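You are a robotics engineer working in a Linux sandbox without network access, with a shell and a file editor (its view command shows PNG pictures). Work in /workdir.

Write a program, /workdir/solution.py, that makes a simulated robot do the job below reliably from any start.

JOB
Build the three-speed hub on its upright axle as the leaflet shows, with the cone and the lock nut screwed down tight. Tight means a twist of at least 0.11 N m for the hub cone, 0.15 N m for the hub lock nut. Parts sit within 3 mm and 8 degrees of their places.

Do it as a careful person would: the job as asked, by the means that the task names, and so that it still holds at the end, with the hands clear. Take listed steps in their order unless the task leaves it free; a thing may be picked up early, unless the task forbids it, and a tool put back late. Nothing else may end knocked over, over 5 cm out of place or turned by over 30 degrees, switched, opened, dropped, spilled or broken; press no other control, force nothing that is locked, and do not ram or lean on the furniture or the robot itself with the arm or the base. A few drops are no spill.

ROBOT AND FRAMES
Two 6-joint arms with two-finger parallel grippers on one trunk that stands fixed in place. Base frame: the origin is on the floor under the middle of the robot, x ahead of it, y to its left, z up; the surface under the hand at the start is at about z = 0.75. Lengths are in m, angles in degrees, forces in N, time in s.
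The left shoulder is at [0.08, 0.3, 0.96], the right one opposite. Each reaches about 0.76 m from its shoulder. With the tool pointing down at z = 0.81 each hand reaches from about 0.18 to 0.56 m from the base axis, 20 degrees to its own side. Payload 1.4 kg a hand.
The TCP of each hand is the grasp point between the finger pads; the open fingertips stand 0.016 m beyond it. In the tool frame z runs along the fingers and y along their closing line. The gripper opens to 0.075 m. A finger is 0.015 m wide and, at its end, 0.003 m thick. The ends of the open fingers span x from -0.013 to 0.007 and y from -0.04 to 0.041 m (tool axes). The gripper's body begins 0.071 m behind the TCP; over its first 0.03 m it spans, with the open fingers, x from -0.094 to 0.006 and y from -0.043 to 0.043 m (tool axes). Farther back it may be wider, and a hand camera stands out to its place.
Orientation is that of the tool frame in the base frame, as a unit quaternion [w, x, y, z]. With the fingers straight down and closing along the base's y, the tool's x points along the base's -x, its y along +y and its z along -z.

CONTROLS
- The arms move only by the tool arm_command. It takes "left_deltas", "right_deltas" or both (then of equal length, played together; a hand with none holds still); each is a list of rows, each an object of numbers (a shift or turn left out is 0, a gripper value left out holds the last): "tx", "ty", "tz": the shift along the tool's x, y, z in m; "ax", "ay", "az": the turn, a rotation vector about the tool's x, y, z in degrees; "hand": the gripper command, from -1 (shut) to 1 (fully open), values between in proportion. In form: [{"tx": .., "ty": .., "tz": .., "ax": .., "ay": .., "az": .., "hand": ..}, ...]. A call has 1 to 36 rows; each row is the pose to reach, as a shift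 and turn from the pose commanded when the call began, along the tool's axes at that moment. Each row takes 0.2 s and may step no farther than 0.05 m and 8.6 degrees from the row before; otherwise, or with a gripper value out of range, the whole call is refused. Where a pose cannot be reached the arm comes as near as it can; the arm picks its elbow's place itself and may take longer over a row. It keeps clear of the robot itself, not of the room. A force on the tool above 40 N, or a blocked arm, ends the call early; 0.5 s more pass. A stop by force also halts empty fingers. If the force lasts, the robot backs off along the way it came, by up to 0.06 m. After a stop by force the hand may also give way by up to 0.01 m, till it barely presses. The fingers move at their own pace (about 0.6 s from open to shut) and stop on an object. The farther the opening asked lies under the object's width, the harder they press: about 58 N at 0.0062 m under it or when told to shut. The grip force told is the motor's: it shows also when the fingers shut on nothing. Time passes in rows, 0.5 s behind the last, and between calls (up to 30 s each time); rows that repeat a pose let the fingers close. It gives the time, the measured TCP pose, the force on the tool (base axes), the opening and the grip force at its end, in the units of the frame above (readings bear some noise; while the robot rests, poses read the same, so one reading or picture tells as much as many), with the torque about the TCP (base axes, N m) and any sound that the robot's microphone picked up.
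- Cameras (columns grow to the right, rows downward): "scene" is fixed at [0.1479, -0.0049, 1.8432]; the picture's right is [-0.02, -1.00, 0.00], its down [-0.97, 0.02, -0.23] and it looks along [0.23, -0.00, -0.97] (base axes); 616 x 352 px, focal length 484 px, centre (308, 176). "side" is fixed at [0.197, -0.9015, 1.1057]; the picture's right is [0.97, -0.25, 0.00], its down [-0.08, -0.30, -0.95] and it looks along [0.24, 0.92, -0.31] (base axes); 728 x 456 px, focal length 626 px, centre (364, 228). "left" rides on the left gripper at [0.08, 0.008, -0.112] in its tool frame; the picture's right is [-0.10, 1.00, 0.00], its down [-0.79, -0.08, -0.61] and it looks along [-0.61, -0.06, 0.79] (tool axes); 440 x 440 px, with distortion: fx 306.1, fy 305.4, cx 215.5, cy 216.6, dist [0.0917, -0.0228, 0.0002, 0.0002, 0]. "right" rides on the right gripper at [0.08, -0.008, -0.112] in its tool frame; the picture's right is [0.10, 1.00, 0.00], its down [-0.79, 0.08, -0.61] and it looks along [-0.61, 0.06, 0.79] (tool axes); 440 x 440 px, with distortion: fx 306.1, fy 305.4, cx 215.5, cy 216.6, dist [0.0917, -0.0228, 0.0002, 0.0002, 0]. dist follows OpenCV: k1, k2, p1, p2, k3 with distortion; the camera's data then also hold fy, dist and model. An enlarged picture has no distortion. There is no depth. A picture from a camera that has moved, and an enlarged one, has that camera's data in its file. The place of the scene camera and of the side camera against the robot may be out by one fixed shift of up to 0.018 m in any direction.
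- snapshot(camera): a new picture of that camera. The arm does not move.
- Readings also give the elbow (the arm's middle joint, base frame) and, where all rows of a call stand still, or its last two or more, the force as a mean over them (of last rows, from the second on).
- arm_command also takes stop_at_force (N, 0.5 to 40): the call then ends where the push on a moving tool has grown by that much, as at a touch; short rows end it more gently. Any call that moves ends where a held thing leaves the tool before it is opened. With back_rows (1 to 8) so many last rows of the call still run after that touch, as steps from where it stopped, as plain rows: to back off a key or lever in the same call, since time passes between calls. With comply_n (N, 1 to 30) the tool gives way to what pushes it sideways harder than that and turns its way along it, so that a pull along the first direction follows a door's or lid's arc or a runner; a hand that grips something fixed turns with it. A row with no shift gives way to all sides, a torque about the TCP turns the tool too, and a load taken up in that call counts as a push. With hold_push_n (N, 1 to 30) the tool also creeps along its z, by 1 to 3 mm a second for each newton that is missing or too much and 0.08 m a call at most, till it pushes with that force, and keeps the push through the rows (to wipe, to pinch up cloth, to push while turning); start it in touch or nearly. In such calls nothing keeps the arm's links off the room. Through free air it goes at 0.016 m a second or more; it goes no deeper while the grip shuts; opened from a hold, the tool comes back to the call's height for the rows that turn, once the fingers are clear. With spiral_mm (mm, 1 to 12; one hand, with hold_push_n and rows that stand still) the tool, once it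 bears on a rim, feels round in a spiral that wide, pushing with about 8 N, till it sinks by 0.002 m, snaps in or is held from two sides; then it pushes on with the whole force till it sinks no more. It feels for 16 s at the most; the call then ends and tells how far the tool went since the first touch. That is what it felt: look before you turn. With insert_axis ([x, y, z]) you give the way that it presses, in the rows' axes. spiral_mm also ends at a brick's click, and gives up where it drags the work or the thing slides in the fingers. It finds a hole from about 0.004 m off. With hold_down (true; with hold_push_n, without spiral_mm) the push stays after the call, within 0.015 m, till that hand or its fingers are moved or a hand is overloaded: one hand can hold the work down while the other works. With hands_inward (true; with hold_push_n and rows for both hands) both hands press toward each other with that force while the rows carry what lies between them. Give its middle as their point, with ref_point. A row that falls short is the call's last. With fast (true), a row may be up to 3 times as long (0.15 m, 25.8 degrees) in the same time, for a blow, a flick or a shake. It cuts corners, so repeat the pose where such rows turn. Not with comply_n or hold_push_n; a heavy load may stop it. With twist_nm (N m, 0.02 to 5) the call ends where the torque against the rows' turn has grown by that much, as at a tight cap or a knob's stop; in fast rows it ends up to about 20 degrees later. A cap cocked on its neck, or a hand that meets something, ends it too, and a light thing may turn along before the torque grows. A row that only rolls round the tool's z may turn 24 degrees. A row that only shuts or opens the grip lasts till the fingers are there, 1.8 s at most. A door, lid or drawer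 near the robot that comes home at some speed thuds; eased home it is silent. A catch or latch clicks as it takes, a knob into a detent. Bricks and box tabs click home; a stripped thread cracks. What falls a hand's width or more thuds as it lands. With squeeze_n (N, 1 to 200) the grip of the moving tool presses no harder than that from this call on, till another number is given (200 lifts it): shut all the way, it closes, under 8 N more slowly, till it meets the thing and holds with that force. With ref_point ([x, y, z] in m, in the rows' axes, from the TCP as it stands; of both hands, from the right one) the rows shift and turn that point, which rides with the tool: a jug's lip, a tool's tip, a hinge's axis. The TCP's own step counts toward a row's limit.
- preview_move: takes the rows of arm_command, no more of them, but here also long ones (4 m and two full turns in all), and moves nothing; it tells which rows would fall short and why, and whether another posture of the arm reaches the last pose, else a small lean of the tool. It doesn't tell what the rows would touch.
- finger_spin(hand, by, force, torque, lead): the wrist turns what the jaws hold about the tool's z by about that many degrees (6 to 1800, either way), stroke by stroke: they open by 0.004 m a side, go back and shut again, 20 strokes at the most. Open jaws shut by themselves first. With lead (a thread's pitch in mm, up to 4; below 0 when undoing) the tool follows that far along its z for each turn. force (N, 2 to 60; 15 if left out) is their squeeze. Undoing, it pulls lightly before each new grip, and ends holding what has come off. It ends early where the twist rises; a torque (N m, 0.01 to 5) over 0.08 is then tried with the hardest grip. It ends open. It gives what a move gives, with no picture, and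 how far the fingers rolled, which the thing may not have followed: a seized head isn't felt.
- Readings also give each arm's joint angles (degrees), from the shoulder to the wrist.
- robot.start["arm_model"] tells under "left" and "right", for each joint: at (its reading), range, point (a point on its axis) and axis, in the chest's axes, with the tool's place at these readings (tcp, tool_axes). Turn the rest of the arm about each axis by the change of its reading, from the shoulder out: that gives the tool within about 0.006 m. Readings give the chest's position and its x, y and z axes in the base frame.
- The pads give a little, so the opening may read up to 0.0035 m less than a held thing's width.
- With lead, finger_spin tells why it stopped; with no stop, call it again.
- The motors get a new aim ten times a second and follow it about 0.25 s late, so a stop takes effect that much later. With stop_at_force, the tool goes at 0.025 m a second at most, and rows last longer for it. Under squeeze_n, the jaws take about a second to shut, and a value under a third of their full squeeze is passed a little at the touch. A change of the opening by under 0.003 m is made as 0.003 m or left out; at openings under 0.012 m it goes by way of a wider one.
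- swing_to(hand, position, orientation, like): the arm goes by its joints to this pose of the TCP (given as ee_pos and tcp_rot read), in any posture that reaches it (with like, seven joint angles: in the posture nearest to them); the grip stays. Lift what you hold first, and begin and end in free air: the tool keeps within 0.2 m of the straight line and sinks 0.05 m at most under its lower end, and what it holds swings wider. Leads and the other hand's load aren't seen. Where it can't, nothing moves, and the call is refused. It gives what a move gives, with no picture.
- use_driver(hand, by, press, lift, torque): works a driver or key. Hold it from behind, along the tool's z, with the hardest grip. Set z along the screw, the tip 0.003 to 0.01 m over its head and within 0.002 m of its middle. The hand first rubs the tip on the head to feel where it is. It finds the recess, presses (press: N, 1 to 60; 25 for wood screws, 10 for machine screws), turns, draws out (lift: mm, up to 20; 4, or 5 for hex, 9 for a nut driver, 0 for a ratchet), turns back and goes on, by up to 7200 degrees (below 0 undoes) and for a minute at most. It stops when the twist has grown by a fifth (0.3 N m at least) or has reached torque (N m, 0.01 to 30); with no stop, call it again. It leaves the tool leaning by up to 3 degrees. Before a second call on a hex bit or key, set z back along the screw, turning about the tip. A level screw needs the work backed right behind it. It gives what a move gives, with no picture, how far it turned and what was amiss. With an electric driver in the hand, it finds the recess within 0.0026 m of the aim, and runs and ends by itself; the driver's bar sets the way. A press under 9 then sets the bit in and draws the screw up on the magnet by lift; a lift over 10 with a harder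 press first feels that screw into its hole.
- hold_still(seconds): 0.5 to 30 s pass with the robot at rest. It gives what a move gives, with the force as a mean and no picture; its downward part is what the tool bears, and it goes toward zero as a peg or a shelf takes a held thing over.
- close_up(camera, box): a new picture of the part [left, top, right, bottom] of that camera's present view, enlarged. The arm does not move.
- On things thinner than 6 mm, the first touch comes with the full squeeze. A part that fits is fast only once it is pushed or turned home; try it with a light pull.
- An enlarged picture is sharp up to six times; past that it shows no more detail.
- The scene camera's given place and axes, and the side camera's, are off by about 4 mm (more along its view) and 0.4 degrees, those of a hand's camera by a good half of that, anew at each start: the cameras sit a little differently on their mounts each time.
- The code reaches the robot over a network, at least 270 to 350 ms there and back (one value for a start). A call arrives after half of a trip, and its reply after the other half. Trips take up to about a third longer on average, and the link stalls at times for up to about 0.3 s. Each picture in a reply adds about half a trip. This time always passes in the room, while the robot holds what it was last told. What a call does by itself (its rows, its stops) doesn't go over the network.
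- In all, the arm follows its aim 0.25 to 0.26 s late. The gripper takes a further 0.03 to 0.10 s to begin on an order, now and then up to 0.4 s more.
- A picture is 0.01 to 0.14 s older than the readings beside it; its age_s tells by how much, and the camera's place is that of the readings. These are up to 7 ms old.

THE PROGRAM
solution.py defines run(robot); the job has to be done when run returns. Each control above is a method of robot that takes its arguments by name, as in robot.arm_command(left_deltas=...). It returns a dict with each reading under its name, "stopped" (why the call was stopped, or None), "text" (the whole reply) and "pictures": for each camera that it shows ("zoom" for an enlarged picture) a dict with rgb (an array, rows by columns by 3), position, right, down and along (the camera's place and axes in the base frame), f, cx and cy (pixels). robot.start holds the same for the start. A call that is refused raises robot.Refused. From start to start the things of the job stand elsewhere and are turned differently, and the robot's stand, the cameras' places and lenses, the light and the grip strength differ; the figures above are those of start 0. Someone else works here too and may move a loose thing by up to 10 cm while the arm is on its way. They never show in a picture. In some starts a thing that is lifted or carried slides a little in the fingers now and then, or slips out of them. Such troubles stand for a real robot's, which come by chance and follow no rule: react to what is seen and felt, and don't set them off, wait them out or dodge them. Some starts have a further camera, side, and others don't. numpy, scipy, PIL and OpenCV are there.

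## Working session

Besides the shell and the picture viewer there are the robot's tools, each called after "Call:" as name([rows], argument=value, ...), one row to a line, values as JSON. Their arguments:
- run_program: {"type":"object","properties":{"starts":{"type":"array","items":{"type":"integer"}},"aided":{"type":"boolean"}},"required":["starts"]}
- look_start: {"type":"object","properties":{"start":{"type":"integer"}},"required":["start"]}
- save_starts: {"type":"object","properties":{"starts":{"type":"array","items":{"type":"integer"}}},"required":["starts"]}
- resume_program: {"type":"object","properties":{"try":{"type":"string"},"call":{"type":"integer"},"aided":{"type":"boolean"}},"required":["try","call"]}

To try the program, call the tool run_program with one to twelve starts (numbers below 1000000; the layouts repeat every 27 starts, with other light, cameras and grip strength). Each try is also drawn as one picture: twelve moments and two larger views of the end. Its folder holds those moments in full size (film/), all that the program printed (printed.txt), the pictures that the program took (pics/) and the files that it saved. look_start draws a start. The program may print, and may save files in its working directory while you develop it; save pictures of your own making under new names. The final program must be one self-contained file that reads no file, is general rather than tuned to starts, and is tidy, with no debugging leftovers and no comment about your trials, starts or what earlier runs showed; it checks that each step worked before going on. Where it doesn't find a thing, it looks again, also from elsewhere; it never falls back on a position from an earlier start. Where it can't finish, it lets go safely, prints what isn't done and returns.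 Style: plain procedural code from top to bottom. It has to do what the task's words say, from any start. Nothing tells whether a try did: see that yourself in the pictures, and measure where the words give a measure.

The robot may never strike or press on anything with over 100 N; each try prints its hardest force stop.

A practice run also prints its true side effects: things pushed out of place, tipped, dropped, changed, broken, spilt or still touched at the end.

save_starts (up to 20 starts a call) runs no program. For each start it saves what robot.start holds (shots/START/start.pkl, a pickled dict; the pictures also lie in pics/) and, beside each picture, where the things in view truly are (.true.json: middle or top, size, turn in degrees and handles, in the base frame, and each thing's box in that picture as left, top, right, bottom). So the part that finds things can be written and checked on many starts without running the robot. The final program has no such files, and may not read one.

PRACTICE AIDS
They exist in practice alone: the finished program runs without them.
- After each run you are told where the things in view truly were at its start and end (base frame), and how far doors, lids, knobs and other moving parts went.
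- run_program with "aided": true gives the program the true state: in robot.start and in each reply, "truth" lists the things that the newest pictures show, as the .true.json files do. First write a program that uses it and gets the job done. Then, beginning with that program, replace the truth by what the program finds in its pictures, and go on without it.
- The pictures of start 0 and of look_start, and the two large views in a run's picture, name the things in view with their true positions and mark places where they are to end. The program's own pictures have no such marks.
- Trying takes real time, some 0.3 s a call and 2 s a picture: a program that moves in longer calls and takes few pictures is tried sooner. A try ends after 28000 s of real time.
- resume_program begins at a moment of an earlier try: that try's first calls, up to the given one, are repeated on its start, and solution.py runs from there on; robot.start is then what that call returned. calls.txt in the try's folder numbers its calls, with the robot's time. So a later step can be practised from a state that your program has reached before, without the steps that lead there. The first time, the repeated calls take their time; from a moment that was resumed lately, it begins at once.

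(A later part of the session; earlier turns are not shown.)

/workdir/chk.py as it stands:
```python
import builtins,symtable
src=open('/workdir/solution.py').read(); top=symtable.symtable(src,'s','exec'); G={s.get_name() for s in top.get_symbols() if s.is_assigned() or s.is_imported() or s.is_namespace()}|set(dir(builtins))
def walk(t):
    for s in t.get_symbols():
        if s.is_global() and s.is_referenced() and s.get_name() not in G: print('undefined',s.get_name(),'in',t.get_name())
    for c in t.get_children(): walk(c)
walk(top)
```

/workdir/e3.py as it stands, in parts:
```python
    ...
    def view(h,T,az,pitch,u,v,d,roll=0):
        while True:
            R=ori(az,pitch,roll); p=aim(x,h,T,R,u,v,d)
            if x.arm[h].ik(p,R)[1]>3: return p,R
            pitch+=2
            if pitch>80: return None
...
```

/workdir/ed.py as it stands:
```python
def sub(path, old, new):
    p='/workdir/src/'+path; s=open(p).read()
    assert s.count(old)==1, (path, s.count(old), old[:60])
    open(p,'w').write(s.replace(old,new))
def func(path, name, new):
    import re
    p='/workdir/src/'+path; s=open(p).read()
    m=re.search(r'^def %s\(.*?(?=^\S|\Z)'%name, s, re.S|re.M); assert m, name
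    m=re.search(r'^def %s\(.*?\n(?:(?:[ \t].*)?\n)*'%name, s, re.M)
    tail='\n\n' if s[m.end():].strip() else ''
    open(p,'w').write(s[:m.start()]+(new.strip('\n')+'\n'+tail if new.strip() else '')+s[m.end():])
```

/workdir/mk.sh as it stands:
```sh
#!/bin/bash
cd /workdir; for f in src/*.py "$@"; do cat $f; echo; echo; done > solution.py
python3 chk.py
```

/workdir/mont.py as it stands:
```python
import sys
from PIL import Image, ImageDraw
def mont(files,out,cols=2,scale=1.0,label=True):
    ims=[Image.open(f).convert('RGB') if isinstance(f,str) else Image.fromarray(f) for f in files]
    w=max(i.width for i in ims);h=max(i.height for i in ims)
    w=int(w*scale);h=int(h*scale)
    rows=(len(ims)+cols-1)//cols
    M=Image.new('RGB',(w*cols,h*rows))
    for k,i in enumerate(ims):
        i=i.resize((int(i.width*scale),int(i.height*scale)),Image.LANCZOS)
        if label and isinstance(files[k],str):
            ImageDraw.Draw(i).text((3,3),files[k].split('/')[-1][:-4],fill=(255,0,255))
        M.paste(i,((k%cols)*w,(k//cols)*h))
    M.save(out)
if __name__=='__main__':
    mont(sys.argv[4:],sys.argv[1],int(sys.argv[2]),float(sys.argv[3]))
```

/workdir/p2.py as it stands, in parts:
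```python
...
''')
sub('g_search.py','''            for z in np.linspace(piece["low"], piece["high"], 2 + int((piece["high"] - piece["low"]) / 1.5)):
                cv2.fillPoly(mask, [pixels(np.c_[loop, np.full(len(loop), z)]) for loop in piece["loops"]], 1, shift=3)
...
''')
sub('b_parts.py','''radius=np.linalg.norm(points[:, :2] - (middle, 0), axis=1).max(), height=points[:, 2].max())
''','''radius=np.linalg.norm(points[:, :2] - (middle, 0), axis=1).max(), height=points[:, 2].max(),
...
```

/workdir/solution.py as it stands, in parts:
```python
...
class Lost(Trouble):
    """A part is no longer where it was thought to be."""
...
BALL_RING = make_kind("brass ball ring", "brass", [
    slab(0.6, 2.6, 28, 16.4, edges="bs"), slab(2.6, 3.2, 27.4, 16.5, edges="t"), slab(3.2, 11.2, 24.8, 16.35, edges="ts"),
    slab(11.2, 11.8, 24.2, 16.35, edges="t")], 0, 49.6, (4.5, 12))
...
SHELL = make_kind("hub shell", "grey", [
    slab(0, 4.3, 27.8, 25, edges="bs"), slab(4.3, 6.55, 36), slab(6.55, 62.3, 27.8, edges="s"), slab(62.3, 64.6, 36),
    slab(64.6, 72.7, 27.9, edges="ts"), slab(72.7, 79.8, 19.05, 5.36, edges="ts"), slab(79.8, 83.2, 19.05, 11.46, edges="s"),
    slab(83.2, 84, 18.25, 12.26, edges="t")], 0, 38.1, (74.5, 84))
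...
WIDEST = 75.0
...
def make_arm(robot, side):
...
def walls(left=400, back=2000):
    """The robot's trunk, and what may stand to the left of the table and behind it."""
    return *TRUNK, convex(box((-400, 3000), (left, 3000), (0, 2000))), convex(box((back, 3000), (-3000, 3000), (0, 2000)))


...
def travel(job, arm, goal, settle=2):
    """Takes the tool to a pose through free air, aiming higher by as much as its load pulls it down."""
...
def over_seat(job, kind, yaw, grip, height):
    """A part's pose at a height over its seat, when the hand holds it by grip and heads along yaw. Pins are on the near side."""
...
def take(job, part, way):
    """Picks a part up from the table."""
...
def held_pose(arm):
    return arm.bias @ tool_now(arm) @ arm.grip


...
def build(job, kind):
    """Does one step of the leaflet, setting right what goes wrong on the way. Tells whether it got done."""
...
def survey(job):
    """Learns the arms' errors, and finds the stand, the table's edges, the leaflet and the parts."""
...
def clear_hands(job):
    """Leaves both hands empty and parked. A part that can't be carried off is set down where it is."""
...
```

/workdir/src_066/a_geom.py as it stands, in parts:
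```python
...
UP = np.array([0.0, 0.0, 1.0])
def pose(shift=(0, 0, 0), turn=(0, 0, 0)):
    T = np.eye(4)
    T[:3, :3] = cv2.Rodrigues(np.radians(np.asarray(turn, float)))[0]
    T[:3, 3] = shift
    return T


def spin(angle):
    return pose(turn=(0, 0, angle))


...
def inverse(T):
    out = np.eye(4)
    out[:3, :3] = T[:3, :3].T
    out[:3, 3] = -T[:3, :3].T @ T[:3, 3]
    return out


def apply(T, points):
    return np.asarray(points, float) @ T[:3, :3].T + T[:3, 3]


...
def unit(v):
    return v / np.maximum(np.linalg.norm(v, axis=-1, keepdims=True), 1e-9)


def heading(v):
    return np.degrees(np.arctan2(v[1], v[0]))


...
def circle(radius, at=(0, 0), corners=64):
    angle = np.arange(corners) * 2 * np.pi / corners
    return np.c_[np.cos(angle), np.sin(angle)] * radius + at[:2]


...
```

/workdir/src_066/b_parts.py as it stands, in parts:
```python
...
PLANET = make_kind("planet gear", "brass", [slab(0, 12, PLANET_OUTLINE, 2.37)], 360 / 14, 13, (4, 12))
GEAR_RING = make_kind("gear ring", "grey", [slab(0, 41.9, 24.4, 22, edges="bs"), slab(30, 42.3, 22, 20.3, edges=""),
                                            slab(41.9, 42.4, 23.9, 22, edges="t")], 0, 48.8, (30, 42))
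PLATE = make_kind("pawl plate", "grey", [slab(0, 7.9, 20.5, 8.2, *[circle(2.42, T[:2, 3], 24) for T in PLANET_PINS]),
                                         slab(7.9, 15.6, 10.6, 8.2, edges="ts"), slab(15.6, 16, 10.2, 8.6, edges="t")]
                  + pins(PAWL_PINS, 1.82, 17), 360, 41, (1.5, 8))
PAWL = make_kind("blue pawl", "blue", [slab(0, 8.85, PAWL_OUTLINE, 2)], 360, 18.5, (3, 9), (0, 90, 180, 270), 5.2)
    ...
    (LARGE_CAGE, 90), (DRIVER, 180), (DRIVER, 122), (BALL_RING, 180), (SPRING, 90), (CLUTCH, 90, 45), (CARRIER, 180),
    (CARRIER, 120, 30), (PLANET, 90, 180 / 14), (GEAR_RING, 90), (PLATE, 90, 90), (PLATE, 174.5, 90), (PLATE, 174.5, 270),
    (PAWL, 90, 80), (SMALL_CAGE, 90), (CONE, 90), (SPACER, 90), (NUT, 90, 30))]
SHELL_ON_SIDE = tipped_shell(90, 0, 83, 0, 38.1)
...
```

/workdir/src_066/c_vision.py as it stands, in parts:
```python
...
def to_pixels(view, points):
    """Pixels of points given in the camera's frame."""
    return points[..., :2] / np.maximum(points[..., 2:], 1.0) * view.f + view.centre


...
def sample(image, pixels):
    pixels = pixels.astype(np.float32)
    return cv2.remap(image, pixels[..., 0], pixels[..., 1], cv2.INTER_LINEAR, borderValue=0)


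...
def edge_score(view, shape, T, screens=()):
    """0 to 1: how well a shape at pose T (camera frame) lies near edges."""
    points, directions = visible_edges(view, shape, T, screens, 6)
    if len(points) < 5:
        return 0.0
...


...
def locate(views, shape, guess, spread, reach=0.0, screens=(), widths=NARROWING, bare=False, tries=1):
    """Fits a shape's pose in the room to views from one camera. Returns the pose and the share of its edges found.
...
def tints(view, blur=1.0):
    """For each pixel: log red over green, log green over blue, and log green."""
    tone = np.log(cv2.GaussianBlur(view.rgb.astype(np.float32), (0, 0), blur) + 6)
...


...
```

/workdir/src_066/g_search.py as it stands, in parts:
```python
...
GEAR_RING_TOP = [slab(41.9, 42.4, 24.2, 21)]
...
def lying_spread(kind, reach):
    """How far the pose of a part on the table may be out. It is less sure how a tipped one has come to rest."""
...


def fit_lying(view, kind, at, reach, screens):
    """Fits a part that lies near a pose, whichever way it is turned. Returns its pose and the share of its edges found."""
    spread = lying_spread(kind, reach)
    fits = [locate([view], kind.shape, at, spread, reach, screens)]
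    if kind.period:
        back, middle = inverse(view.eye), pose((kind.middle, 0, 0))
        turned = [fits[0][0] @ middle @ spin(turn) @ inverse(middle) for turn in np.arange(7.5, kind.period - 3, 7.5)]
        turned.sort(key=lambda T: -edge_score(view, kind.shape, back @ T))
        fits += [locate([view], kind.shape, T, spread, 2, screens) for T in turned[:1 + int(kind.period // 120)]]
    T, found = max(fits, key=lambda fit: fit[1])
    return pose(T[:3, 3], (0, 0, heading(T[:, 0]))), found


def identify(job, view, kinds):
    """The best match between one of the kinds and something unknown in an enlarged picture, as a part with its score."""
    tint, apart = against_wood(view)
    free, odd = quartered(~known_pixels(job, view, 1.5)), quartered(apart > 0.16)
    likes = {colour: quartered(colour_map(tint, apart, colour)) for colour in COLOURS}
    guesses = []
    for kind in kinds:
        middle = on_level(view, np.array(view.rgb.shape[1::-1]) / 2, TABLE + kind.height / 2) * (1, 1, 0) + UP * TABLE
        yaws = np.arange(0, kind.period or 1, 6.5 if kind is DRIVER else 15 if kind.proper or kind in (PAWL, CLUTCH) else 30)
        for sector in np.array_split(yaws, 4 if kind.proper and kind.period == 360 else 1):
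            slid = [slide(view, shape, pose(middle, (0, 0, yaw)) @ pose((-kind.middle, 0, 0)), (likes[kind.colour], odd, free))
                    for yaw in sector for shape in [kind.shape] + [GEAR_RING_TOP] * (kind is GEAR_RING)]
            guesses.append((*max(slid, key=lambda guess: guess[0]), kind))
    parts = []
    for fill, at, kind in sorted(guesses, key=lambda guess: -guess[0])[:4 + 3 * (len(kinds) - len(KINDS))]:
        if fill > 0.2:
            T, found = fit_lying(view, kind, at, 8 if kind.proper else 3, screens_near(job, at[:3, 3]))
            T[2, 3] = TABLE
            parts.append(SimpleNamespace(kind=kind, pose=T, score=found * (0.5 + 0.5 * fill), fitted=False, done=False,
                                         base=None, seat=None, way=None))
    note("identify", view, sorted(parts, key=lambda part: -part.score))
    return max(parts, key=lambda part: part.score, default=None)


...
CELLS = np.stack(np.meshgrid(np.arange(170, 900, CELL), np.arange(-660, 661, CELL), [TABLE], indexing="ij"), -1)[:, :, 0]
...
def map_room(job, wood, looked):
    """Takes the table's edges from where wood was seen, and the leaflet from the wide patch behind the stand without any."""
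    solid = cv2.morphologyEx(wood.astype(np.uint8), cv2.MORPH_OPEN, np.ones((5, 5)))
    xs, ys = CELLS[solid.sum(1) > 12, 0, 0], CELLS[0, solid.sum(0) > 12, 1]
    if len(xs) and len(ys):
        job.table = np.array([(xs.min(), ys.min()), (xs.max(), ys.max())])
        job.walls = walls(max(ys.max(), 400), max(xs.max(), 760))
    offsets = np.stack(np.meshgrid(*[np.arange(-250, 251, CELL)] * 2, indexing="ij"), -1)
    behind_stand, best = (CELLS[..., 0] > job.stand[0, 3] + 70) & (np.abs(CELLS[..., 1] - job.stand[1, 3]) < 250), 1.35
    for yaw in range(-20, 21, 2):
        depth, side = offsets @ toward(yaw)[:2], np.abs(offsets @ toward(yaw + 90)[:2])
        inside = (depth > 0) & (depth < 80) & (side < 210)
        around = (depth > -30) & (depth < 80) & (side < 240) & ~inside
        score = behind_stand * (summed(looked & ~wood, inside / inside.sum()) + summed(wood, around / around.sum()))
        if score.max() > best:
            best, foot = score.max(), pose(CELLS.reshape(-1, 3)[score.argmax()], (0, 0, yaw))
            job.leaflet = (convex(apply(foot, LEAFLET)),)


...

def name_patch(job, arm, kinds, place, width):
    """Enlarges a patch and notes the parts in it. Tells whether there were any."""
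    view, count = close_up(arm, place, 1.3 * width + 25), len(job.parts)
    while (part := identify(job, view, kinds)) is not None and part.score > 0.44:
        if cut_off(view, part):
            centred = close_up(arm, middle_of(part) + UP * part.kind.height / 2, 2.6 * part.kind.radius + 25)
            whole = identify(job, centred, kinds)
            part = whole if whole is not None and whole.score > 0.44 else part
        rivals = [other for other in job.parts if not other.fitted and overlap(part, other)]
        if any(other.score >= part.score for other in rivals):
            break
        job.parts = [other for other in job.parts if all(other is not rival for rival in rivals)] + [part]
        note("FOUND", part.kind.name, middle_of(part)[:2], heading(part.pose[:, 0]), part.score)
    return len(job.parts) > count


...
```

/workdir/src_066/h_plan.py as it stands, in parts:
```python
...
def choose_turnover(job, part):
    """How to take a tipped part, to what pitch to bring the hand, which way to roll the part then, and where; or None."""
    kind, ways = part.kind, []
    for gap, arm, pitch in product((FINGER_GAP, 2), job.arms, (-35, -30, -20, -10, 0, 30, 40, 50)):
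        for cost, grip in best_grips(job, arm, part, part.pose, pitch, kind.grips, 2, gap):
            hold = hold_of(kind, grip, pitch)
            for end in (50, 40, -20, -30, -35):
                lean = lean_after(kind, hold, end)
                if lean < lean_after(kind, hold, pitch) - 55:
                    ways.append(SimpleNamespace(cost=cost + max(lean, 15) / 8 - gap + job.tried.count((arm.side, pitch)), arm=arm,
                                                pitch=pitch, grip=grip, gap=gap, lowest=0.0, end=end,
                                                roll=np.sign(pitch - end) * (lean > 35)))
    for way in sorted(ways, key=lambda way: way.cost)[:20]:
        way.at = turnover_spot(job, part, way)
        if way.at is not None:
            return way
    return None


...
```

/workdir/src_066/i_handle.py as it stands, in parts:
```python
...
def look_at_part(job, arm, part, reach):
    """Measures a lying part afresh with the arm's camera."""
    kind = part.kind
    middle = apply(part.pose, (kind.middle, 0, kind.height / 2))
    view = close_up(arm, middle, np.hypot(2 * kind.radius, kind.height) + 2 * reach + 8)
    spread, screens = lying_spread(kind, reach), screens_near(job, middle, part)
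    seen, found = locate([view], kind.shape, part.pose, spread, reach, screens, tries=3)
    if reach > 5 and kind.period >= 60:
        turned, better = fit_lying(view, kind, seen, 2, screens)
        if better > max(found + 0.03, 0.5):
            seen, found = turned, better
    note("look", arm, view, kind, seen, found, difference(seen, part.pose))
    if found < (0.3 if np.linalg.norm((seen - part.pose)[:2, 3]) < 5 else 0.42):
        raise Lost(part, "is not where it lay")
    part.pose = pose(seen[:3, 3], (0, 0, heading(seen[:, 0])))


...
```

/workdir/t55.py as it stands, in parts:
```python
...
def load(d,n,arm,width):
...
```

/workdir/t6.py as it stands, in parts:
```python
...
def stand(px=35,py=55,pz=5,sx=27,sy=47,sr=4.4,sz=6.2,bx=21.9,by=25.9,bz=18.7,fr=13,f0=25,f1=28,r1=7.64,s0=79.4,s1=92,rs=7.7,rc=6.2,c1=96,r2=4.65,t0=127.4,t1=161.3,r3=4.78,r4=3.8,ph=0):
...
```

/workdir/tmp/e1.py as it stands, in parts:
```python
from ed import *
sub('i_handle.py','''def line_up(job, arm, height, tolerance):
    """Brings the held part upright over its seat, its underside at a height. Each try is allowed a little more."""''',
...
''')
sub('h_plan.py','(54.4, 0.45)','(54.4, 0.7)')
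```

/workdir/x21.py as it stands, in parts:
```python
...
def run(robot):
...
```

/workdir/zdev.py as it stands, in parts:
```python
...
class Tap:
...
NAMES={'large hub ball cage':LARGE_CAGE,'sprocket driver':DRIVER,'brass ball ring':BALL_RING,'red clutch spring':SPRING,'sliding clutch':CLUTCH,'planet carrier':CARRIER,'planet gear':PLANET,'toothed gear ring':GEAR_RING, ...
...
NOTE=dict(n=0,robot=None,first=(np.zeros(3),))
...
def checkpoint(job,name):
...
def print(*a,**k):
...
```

```bash
cd /workdir && cat > tmp/e2.py <<'EOF'
from ed import *
sub('b_parts.py','''(PLANET, 90, 180 / 14), (GEAR_RING, 90), (PLATE, 90, 90), (PLATE, 174.5, 90), (PLATE, 174.5, 270),
    (PAWL, 90, 80),''','''(PLANET, 90, 180 / 14), (GEAR_RING, 90), (GEAR_RING, 180), (PLATE, 90, 90), (PLATE, 174.5, 90),
    (PLATE, 174.5, 270), (PAWL, 90, 80),''')
func('g_search.py','fit_lying','''def trust(view, kind, T):
    """How far to trust a fit at pose T. The gear ring's ends differ only by the 44 teeth, which have to show at the right one."""
    if (kind.proper or kind) is not GEAR_RING:
        return 1.0
    T = inverse(view.eye) @ T @ kind.shape[0]["frame"]
    eye = inverse(T)[:3, 3]
    end = GEAR_RING.height * (eye[2] > GEAR_RING.height / 2)
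    rim = to_pixels(view, apply(T, np.c_[circle(21.2, corners=336), np.full(336, end)]))
    ripple = np.linalg.norm(np.fft.rfft(sample(tints(view)[..., 2], rim[None])[0])[43:46]) / 168
    return 1.0 if abs(unit(eye - end * UP)[2]) < 0.3 or (ripple > 0.05) == (end > 0) else 0.3


def fit_lying(view, kind, at, reach, screens):
    """Fits a part that lies near a pose, whichever way it is turned. Returns its pose and the share of its edges found."""
    spread = lying_spread(kind, reach)
    fits = [locate([view], kind.shape, at, spread, reach, screens)]
    if kind.period:
        back, middle = inverse(view.eye), pose((kind.middle, 0, 0))
        turned = [fits[0][0] @ middle @ spin(turn) @ inverse(middle) for turn in np.arange(7.5, kind.period - 3, 7.5)]
        turned.sort(key=lambda T: -edge_score(view, kind.shape, back @ T))
        fits += [locate([view], kind.shape, T, spread, 2, screens) for T in turned[:1 + int(kind.period // 120)]]
    T, found = max(((T, found * trust(view, kind, T)) for T, found in fits), key=lambda fit: fit[1])
    return pose(T[:3, 3], (0, 0, heading(T[:, 0]))), found
''')
sub('i_handle.py','''    if reach > 5 and kind.period >= 60:
''','''    found *= trust(view, kind, seen) if reach > 5 else 1
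    if reach > 5 and kind.period >= 60:
''')
sub('g_search.py','''        for sector in np.array_split(''','''        shapes = [kind.shape] + [GEAR_RING_TOP] * ((kind.proper or kind) is GEAR_RING and not kind.period)
        for sector in np.array_split(''')
sub('g_search.py','''for yaw in sector for shape in [kind.shape] + [GEAR_RING_TOP] * (kind is GEAR_RING)]''','''for yaw in sector for shape in shapes]''')
sub('h_plan.py','''roll=np.sign(pitch - end) * (lean > 35)))''','''roll=np.sign(pitch - end) * (lean > 35 and kind.proper is not GEAR_RING)))''')
sub('g_search.py','''        if any(other.score >= part.score for other in rivals):''','''        if any(claim(other) >= claim(part) for other in rivals):''')
sub('g_search.py','''def name_patch(''','''def claim(part):
    """The weight of a find against another at the same place: a large part may have pushed a small one away."""
    return part.score * part.kind.radius ** 0.5


def name_patch(''')
sub('g_search.py','''xs, ys = CELLS[solid.sum(1) > 12, 0, 0], CELLS''','''xs, ys = CELLS[solid[:, np.abs(CELLS[0, :, 1]) < 330].sum(1) > 12, 0, 0], CELLS''')
EOF
PYTHONPATH=. python3 tmp/e2.py; ./mk.sh zdev.py x8.py; cat > t100.py <<'EOF'
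exec(open('t55.py').read().split("def dataset")[0])
D=pickle.load(open('tmp/gear.pkl','rb')); out=[]
for d,n,tag,tipped,found,T,rgb,f,c,eye in D:
    if found<0.44: continue
    v=SimpleNamespace(rgb=rgb,f=f,centre=c,eye=eye); M=inverse(eye)@T; e=inverse(M)[:3,3]; end=42.4*(e[2]>21)
    rim=to_pixels(v,apply(M,np.c_[circle(21.2,corners=336),np.full(336,end)]))
    out.append((round(np.linalg.norm(np.fft.rfft(sample(tints(v)[...,2],rim[None])[0])[43:46])/168,3),d[5:],n,trust(v,GEAR_RING,T)))
print(sorted(out)[10:20])
EOF
python3 t100.py; grep -a "MISSING" -B12 runs/067_*/log.txt | grep -a scan | awk '{f=$1; sub(/-[0-9]+$/,"",f); l[f]=$9" "$10" "$11" "$12} END{for(k in l) print k,l[k]}' | sort; grep -a "measure\|WAY" runs/067_start300/log.txt | grep -a -A2 "WAY hub cone" | cut -c1-80; grep -a -l "cone slipped" runs/0*/log.txt
```

```text
[(np.float32(0.02), '067_start301', 1045, 0.3), (np.float32(0.022), '067_start301', 972, 0.3), (np.float32(0.025), '067_start306', 764, 0.3), (np.float32(0.025), '067_start306', 777, 0.3), (np.float32(0.028), '067_start306', 759, 0.3), (np.float32(0.039), '061_start511', 711, 1.0), (np.float32(0.082), '067_start300', 743, 1.0), (np.float32(0.083), '061_start506', 681, 1.0), (np.float32(0.083), '067_start310', 614, 0.3), (np.float32(0.083), '067_start311', 669, 1.0)]
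runs/067_start300/log.txt [170. -550. 825. 425.]
runs/067_start301/log.txt [170. -580. 875. 575.]
runs/067_start302/log.txt [175. -385. 825. 575.]
runs/067_start303/log.txt [170. -660. 890. 470.]
runs/067_start304/log.txt [170. -400. 880. 570.]
runs/067_start305/log.txt [170. -660. 880. 430.]
runs/067_start306/log.txt [170. -520. 895. 470.]
runs/067_start307/log.txt [190. -495. 885. 485.]
runs/067_start308/log.txt [175. -660. 895. 475.]
runs/067_start309/log.txt [170. -660. 885. 570.]
runs/067_start310/log.txt [195. -500. 885. 475.]
runs/067_start311/log.txt [230. -445. 895. 525.]
1157 1770 WAY hub cone left 30 320 4.0 -17.64 1.82
1174 1795 measure [-0.2 0.1 0.1 0.2 0. 0. 0.8 0.2 -0.4 0.3 -0.4 -0.5] [0.59 0.54
1180 1807 measure [-0.3 0.1 0.2 -0.2 0.1 0. 1.4 0.1 -0.2 0.4 -0.3 0.] [0.6 0.65 
runs/030_start17/log.txt
runs/034_start64/log.txt
runs/035_start120/log.txt
runs/061_start504/log.txt
```

```bash
cd /workdir/runs && for r in 030_start17 034_start64 035_start120 061_start504; do echo $r $(grep -a -A40 "cone slipped" $r/log.txt | grep -a "look .*hub cone" | head -2 | awk '{print $1,$5,$6,$7,$8}'); done; python3 - <<'EOF'
import subprocess,re,glob
fs=['067_start300/n1174_measure.jpg']
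for r in '030_start17 034_start64 035_start120 061_start504'.split():
    T=open(r+'/log.txt',errors='ignore').read(); a,b=T.split('cone slipped')[:2]
    fs+=[f'{r}/n{int(re.findall(r"(?m)^(\d+) \d+ look .*hub cone",a)[-1]):04d}_look.jpg']
    m=re.findall(r"(?m)^(\d+) \d+ look .*hub cone",b)
    if m: fs+=[f'{r}/n{int(m[min(1,len(m)-1)]):04d}_look.jpg']
subprocess.run(['python3','../mont.py','../m.png','4','0.7']+fs[1:]); subprocess.run(['cp',fs[0],'../m2.jpg'])
EOF
```

```text
030_start17 1097 hub cone 0.61 [2.24 1103 hub cone 0.57 [-0.16
034_start64 1288 hub cone 0.57 [-2.21 1295 hub cone 0.55 [0.88
035_start120 1173 hub cone 0.59 [-1.16 1177 hub cone 0.54 [1.09
061_start504 1490 hub cone 0.62 [1.54 1497 hub cone 0.63 [0.29
```

View /workdir/m.png

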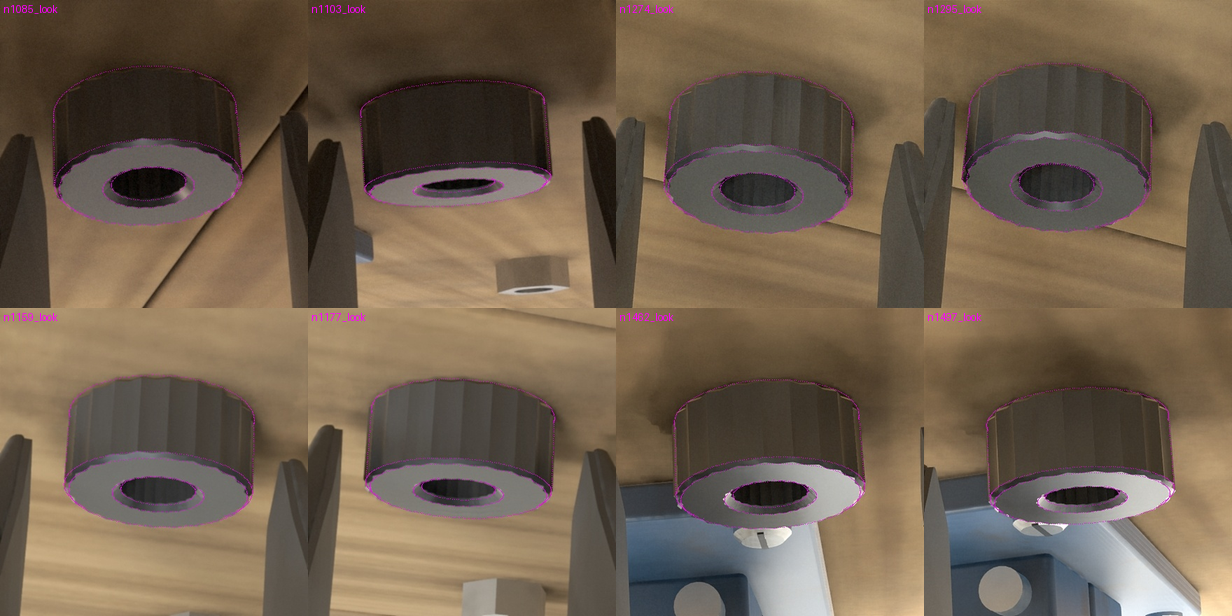

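View /workdir/m2.jpg

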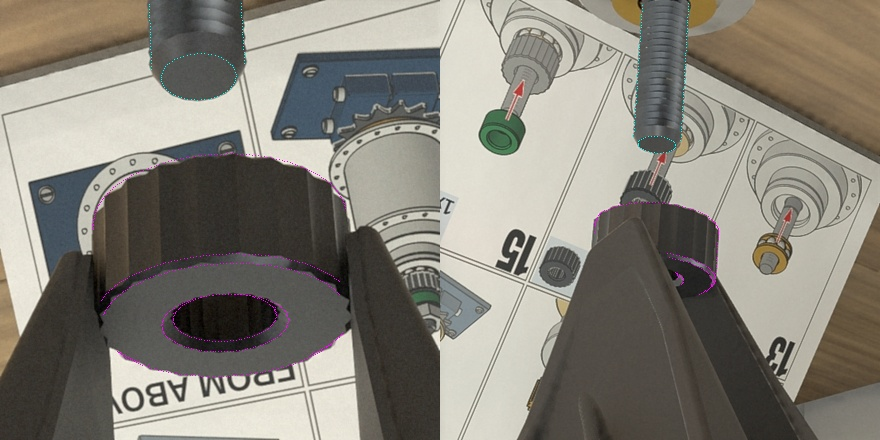

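```bash
cd /workdir && python3 -c "
import json,glob
print(json.load(open(glob.glob('shots/*/*left*.true.json')[0] if glob.glob('shots/*/*left*.true.json') else glob.glob('shots/*/pics/*left*.true.json')[0])).__repr__()[:600])"; grep -a -h TRUTH runs/065*/log.txt | head -3; cat > x22.py <<'EOF'
class Done(BaseException): pass
def run(robot):
    global fit_part, follow, rescue
    cv2.setNumThreads(1)
    robot=Tap(robot); NOTE['robot']=robot; t0=time.time()
    rng=np.random.default_rng(int(robot.start['pictures']['left']['rgb'].sum())+1)
    real_follow,S=follow,dict(left=None,n=0)
    job = SimpleNamespace(arms=[make_arm(robot, side) for side in ("right", "left")], parts=[], stand=None, sightings=[],
                          tried=[], fixed_points=np.zeros((0, 3)), table=np.zeros((2, 2)), leaflet=(), walls=walls())
    def drop(arm,poses):
        part=arm.held; part.pose=held_pose(arm); arm.held=None; S['left']=None
        real_follow(arm,(poses+[poses[-1]]*3)[:3],min(arm.width+8,WIDEST))
        print('DROPPED',part.kind.name,(part.pose[:3,3]-job.stand[:3,3]).round(1),'call',robot.n)
        raise Lost(part,'was dropped')
    def my_follow(arm,poses,opening=None,**o):
        if S['left'] is None or arm.held is None or opening is not None: return real_follow(arm,poses,opening,**o)
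        k=S['left']
        if k>=len(poses):
            S['left']-=len(poses); return real_follow(arm,poses,opening,**o)
        if k: real_follow(arm,poses[:k],**o)
        if arm.held is None: return False
        drop(arm,poses[k:])
    def my_fit(job,part,way):
        S['left']=None; take(job,part,way); arm=way.arm
        print('HELD',part.kind.name,S['n'],'call',robot.n,[{k:v for k,v in t.items() if k in('tilt','size')} for t in getattr(robot,'truth',[]) if NAMES.get(t['name']) is part.kind])
        if S['n']: raise Done()
        S['n']=1; S['left']=int(rng.integers(3,14))
        travel(job,arm,pose((0,90*arm.outward,0))@over_seat(job,part.kind,way.yaw,way.grip,165)@inverse(arm.grip))
        drop(arm,[arm.aim])
    fit_part,follow,rescue=my_fit,my_follow,lambda job: False
    try:
        survey(job); checkpoint(job,'0'); gone=[]
        for kind in [GEAR_RING,GEAR_RING,BALL_RING,GEAR_RING,SHELL,GEAR_RING]:
            if robot.t>1000 or kind.name in gone: continue
            S['n']=0
            try: build(job,kind); print('GAVE UP',kind.name); gone.append(kind.name)
            except Done: print('RECOVERED',kind.name)
            S['left']=None; clear_hands(job)
    except Exception: print(traceback.format_exc()[-1200:])
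    print('calls',robot.n,'wall',round(time.time()-t0),'in calls',round(robot.wall),'cpu',round(time.process_time()))
EOF
./mk.sh zdev.py x22.py; python3 -c "import ast;ast.parse(open('solution.py').read())"
```

```text
{'time_s': 0.0, 'things': [{'name': 'large hub ball cage', 'centre': [0.273, 0.064, 0.753], 'size': [0.026, 0.026, 0.007], 'yaw': -124.0, 'tilt': 0, 'foot_top_z': [0.75, 0.757]}, {'name': 'sprocket driver', 'centre': [0.434, 0.222, 0.762], 'size': [0.06, 0.058, 0.025], 'yaw': 80.0, 'tilt': 0, 'foot_top_z': [0.75, 0.775], 'box': [93, 117, 167, 184]}, {'name': 'brass ball ring', 'centre': [0.243, 0.17, 0.756], 'size': [0.056, 0.056, 0.012], 'yaw': 8.0, 'tilt': 0, 'foot_top_z': [0.75, 0.762]}, {'name': 'red clutch spring', 'centre': [0.217, -0.157, 0.754], 'size': [0.023, 0.022, 0.009], 'yaw': -7
TRUTH False lock nut 7.3 []
TRUTH False planet gear 8.8 [([129.0, 145.0, 6.0], 0), ([-40.0, -32.0, 6.0], 0), ([-57.0, -62.0, 6.0], 90)]
TRUTH True blue pawl 1.9 [([74.0, -159.0, 5.0], 0), ([-5.0, -24.0, 107.0], 8)]
```

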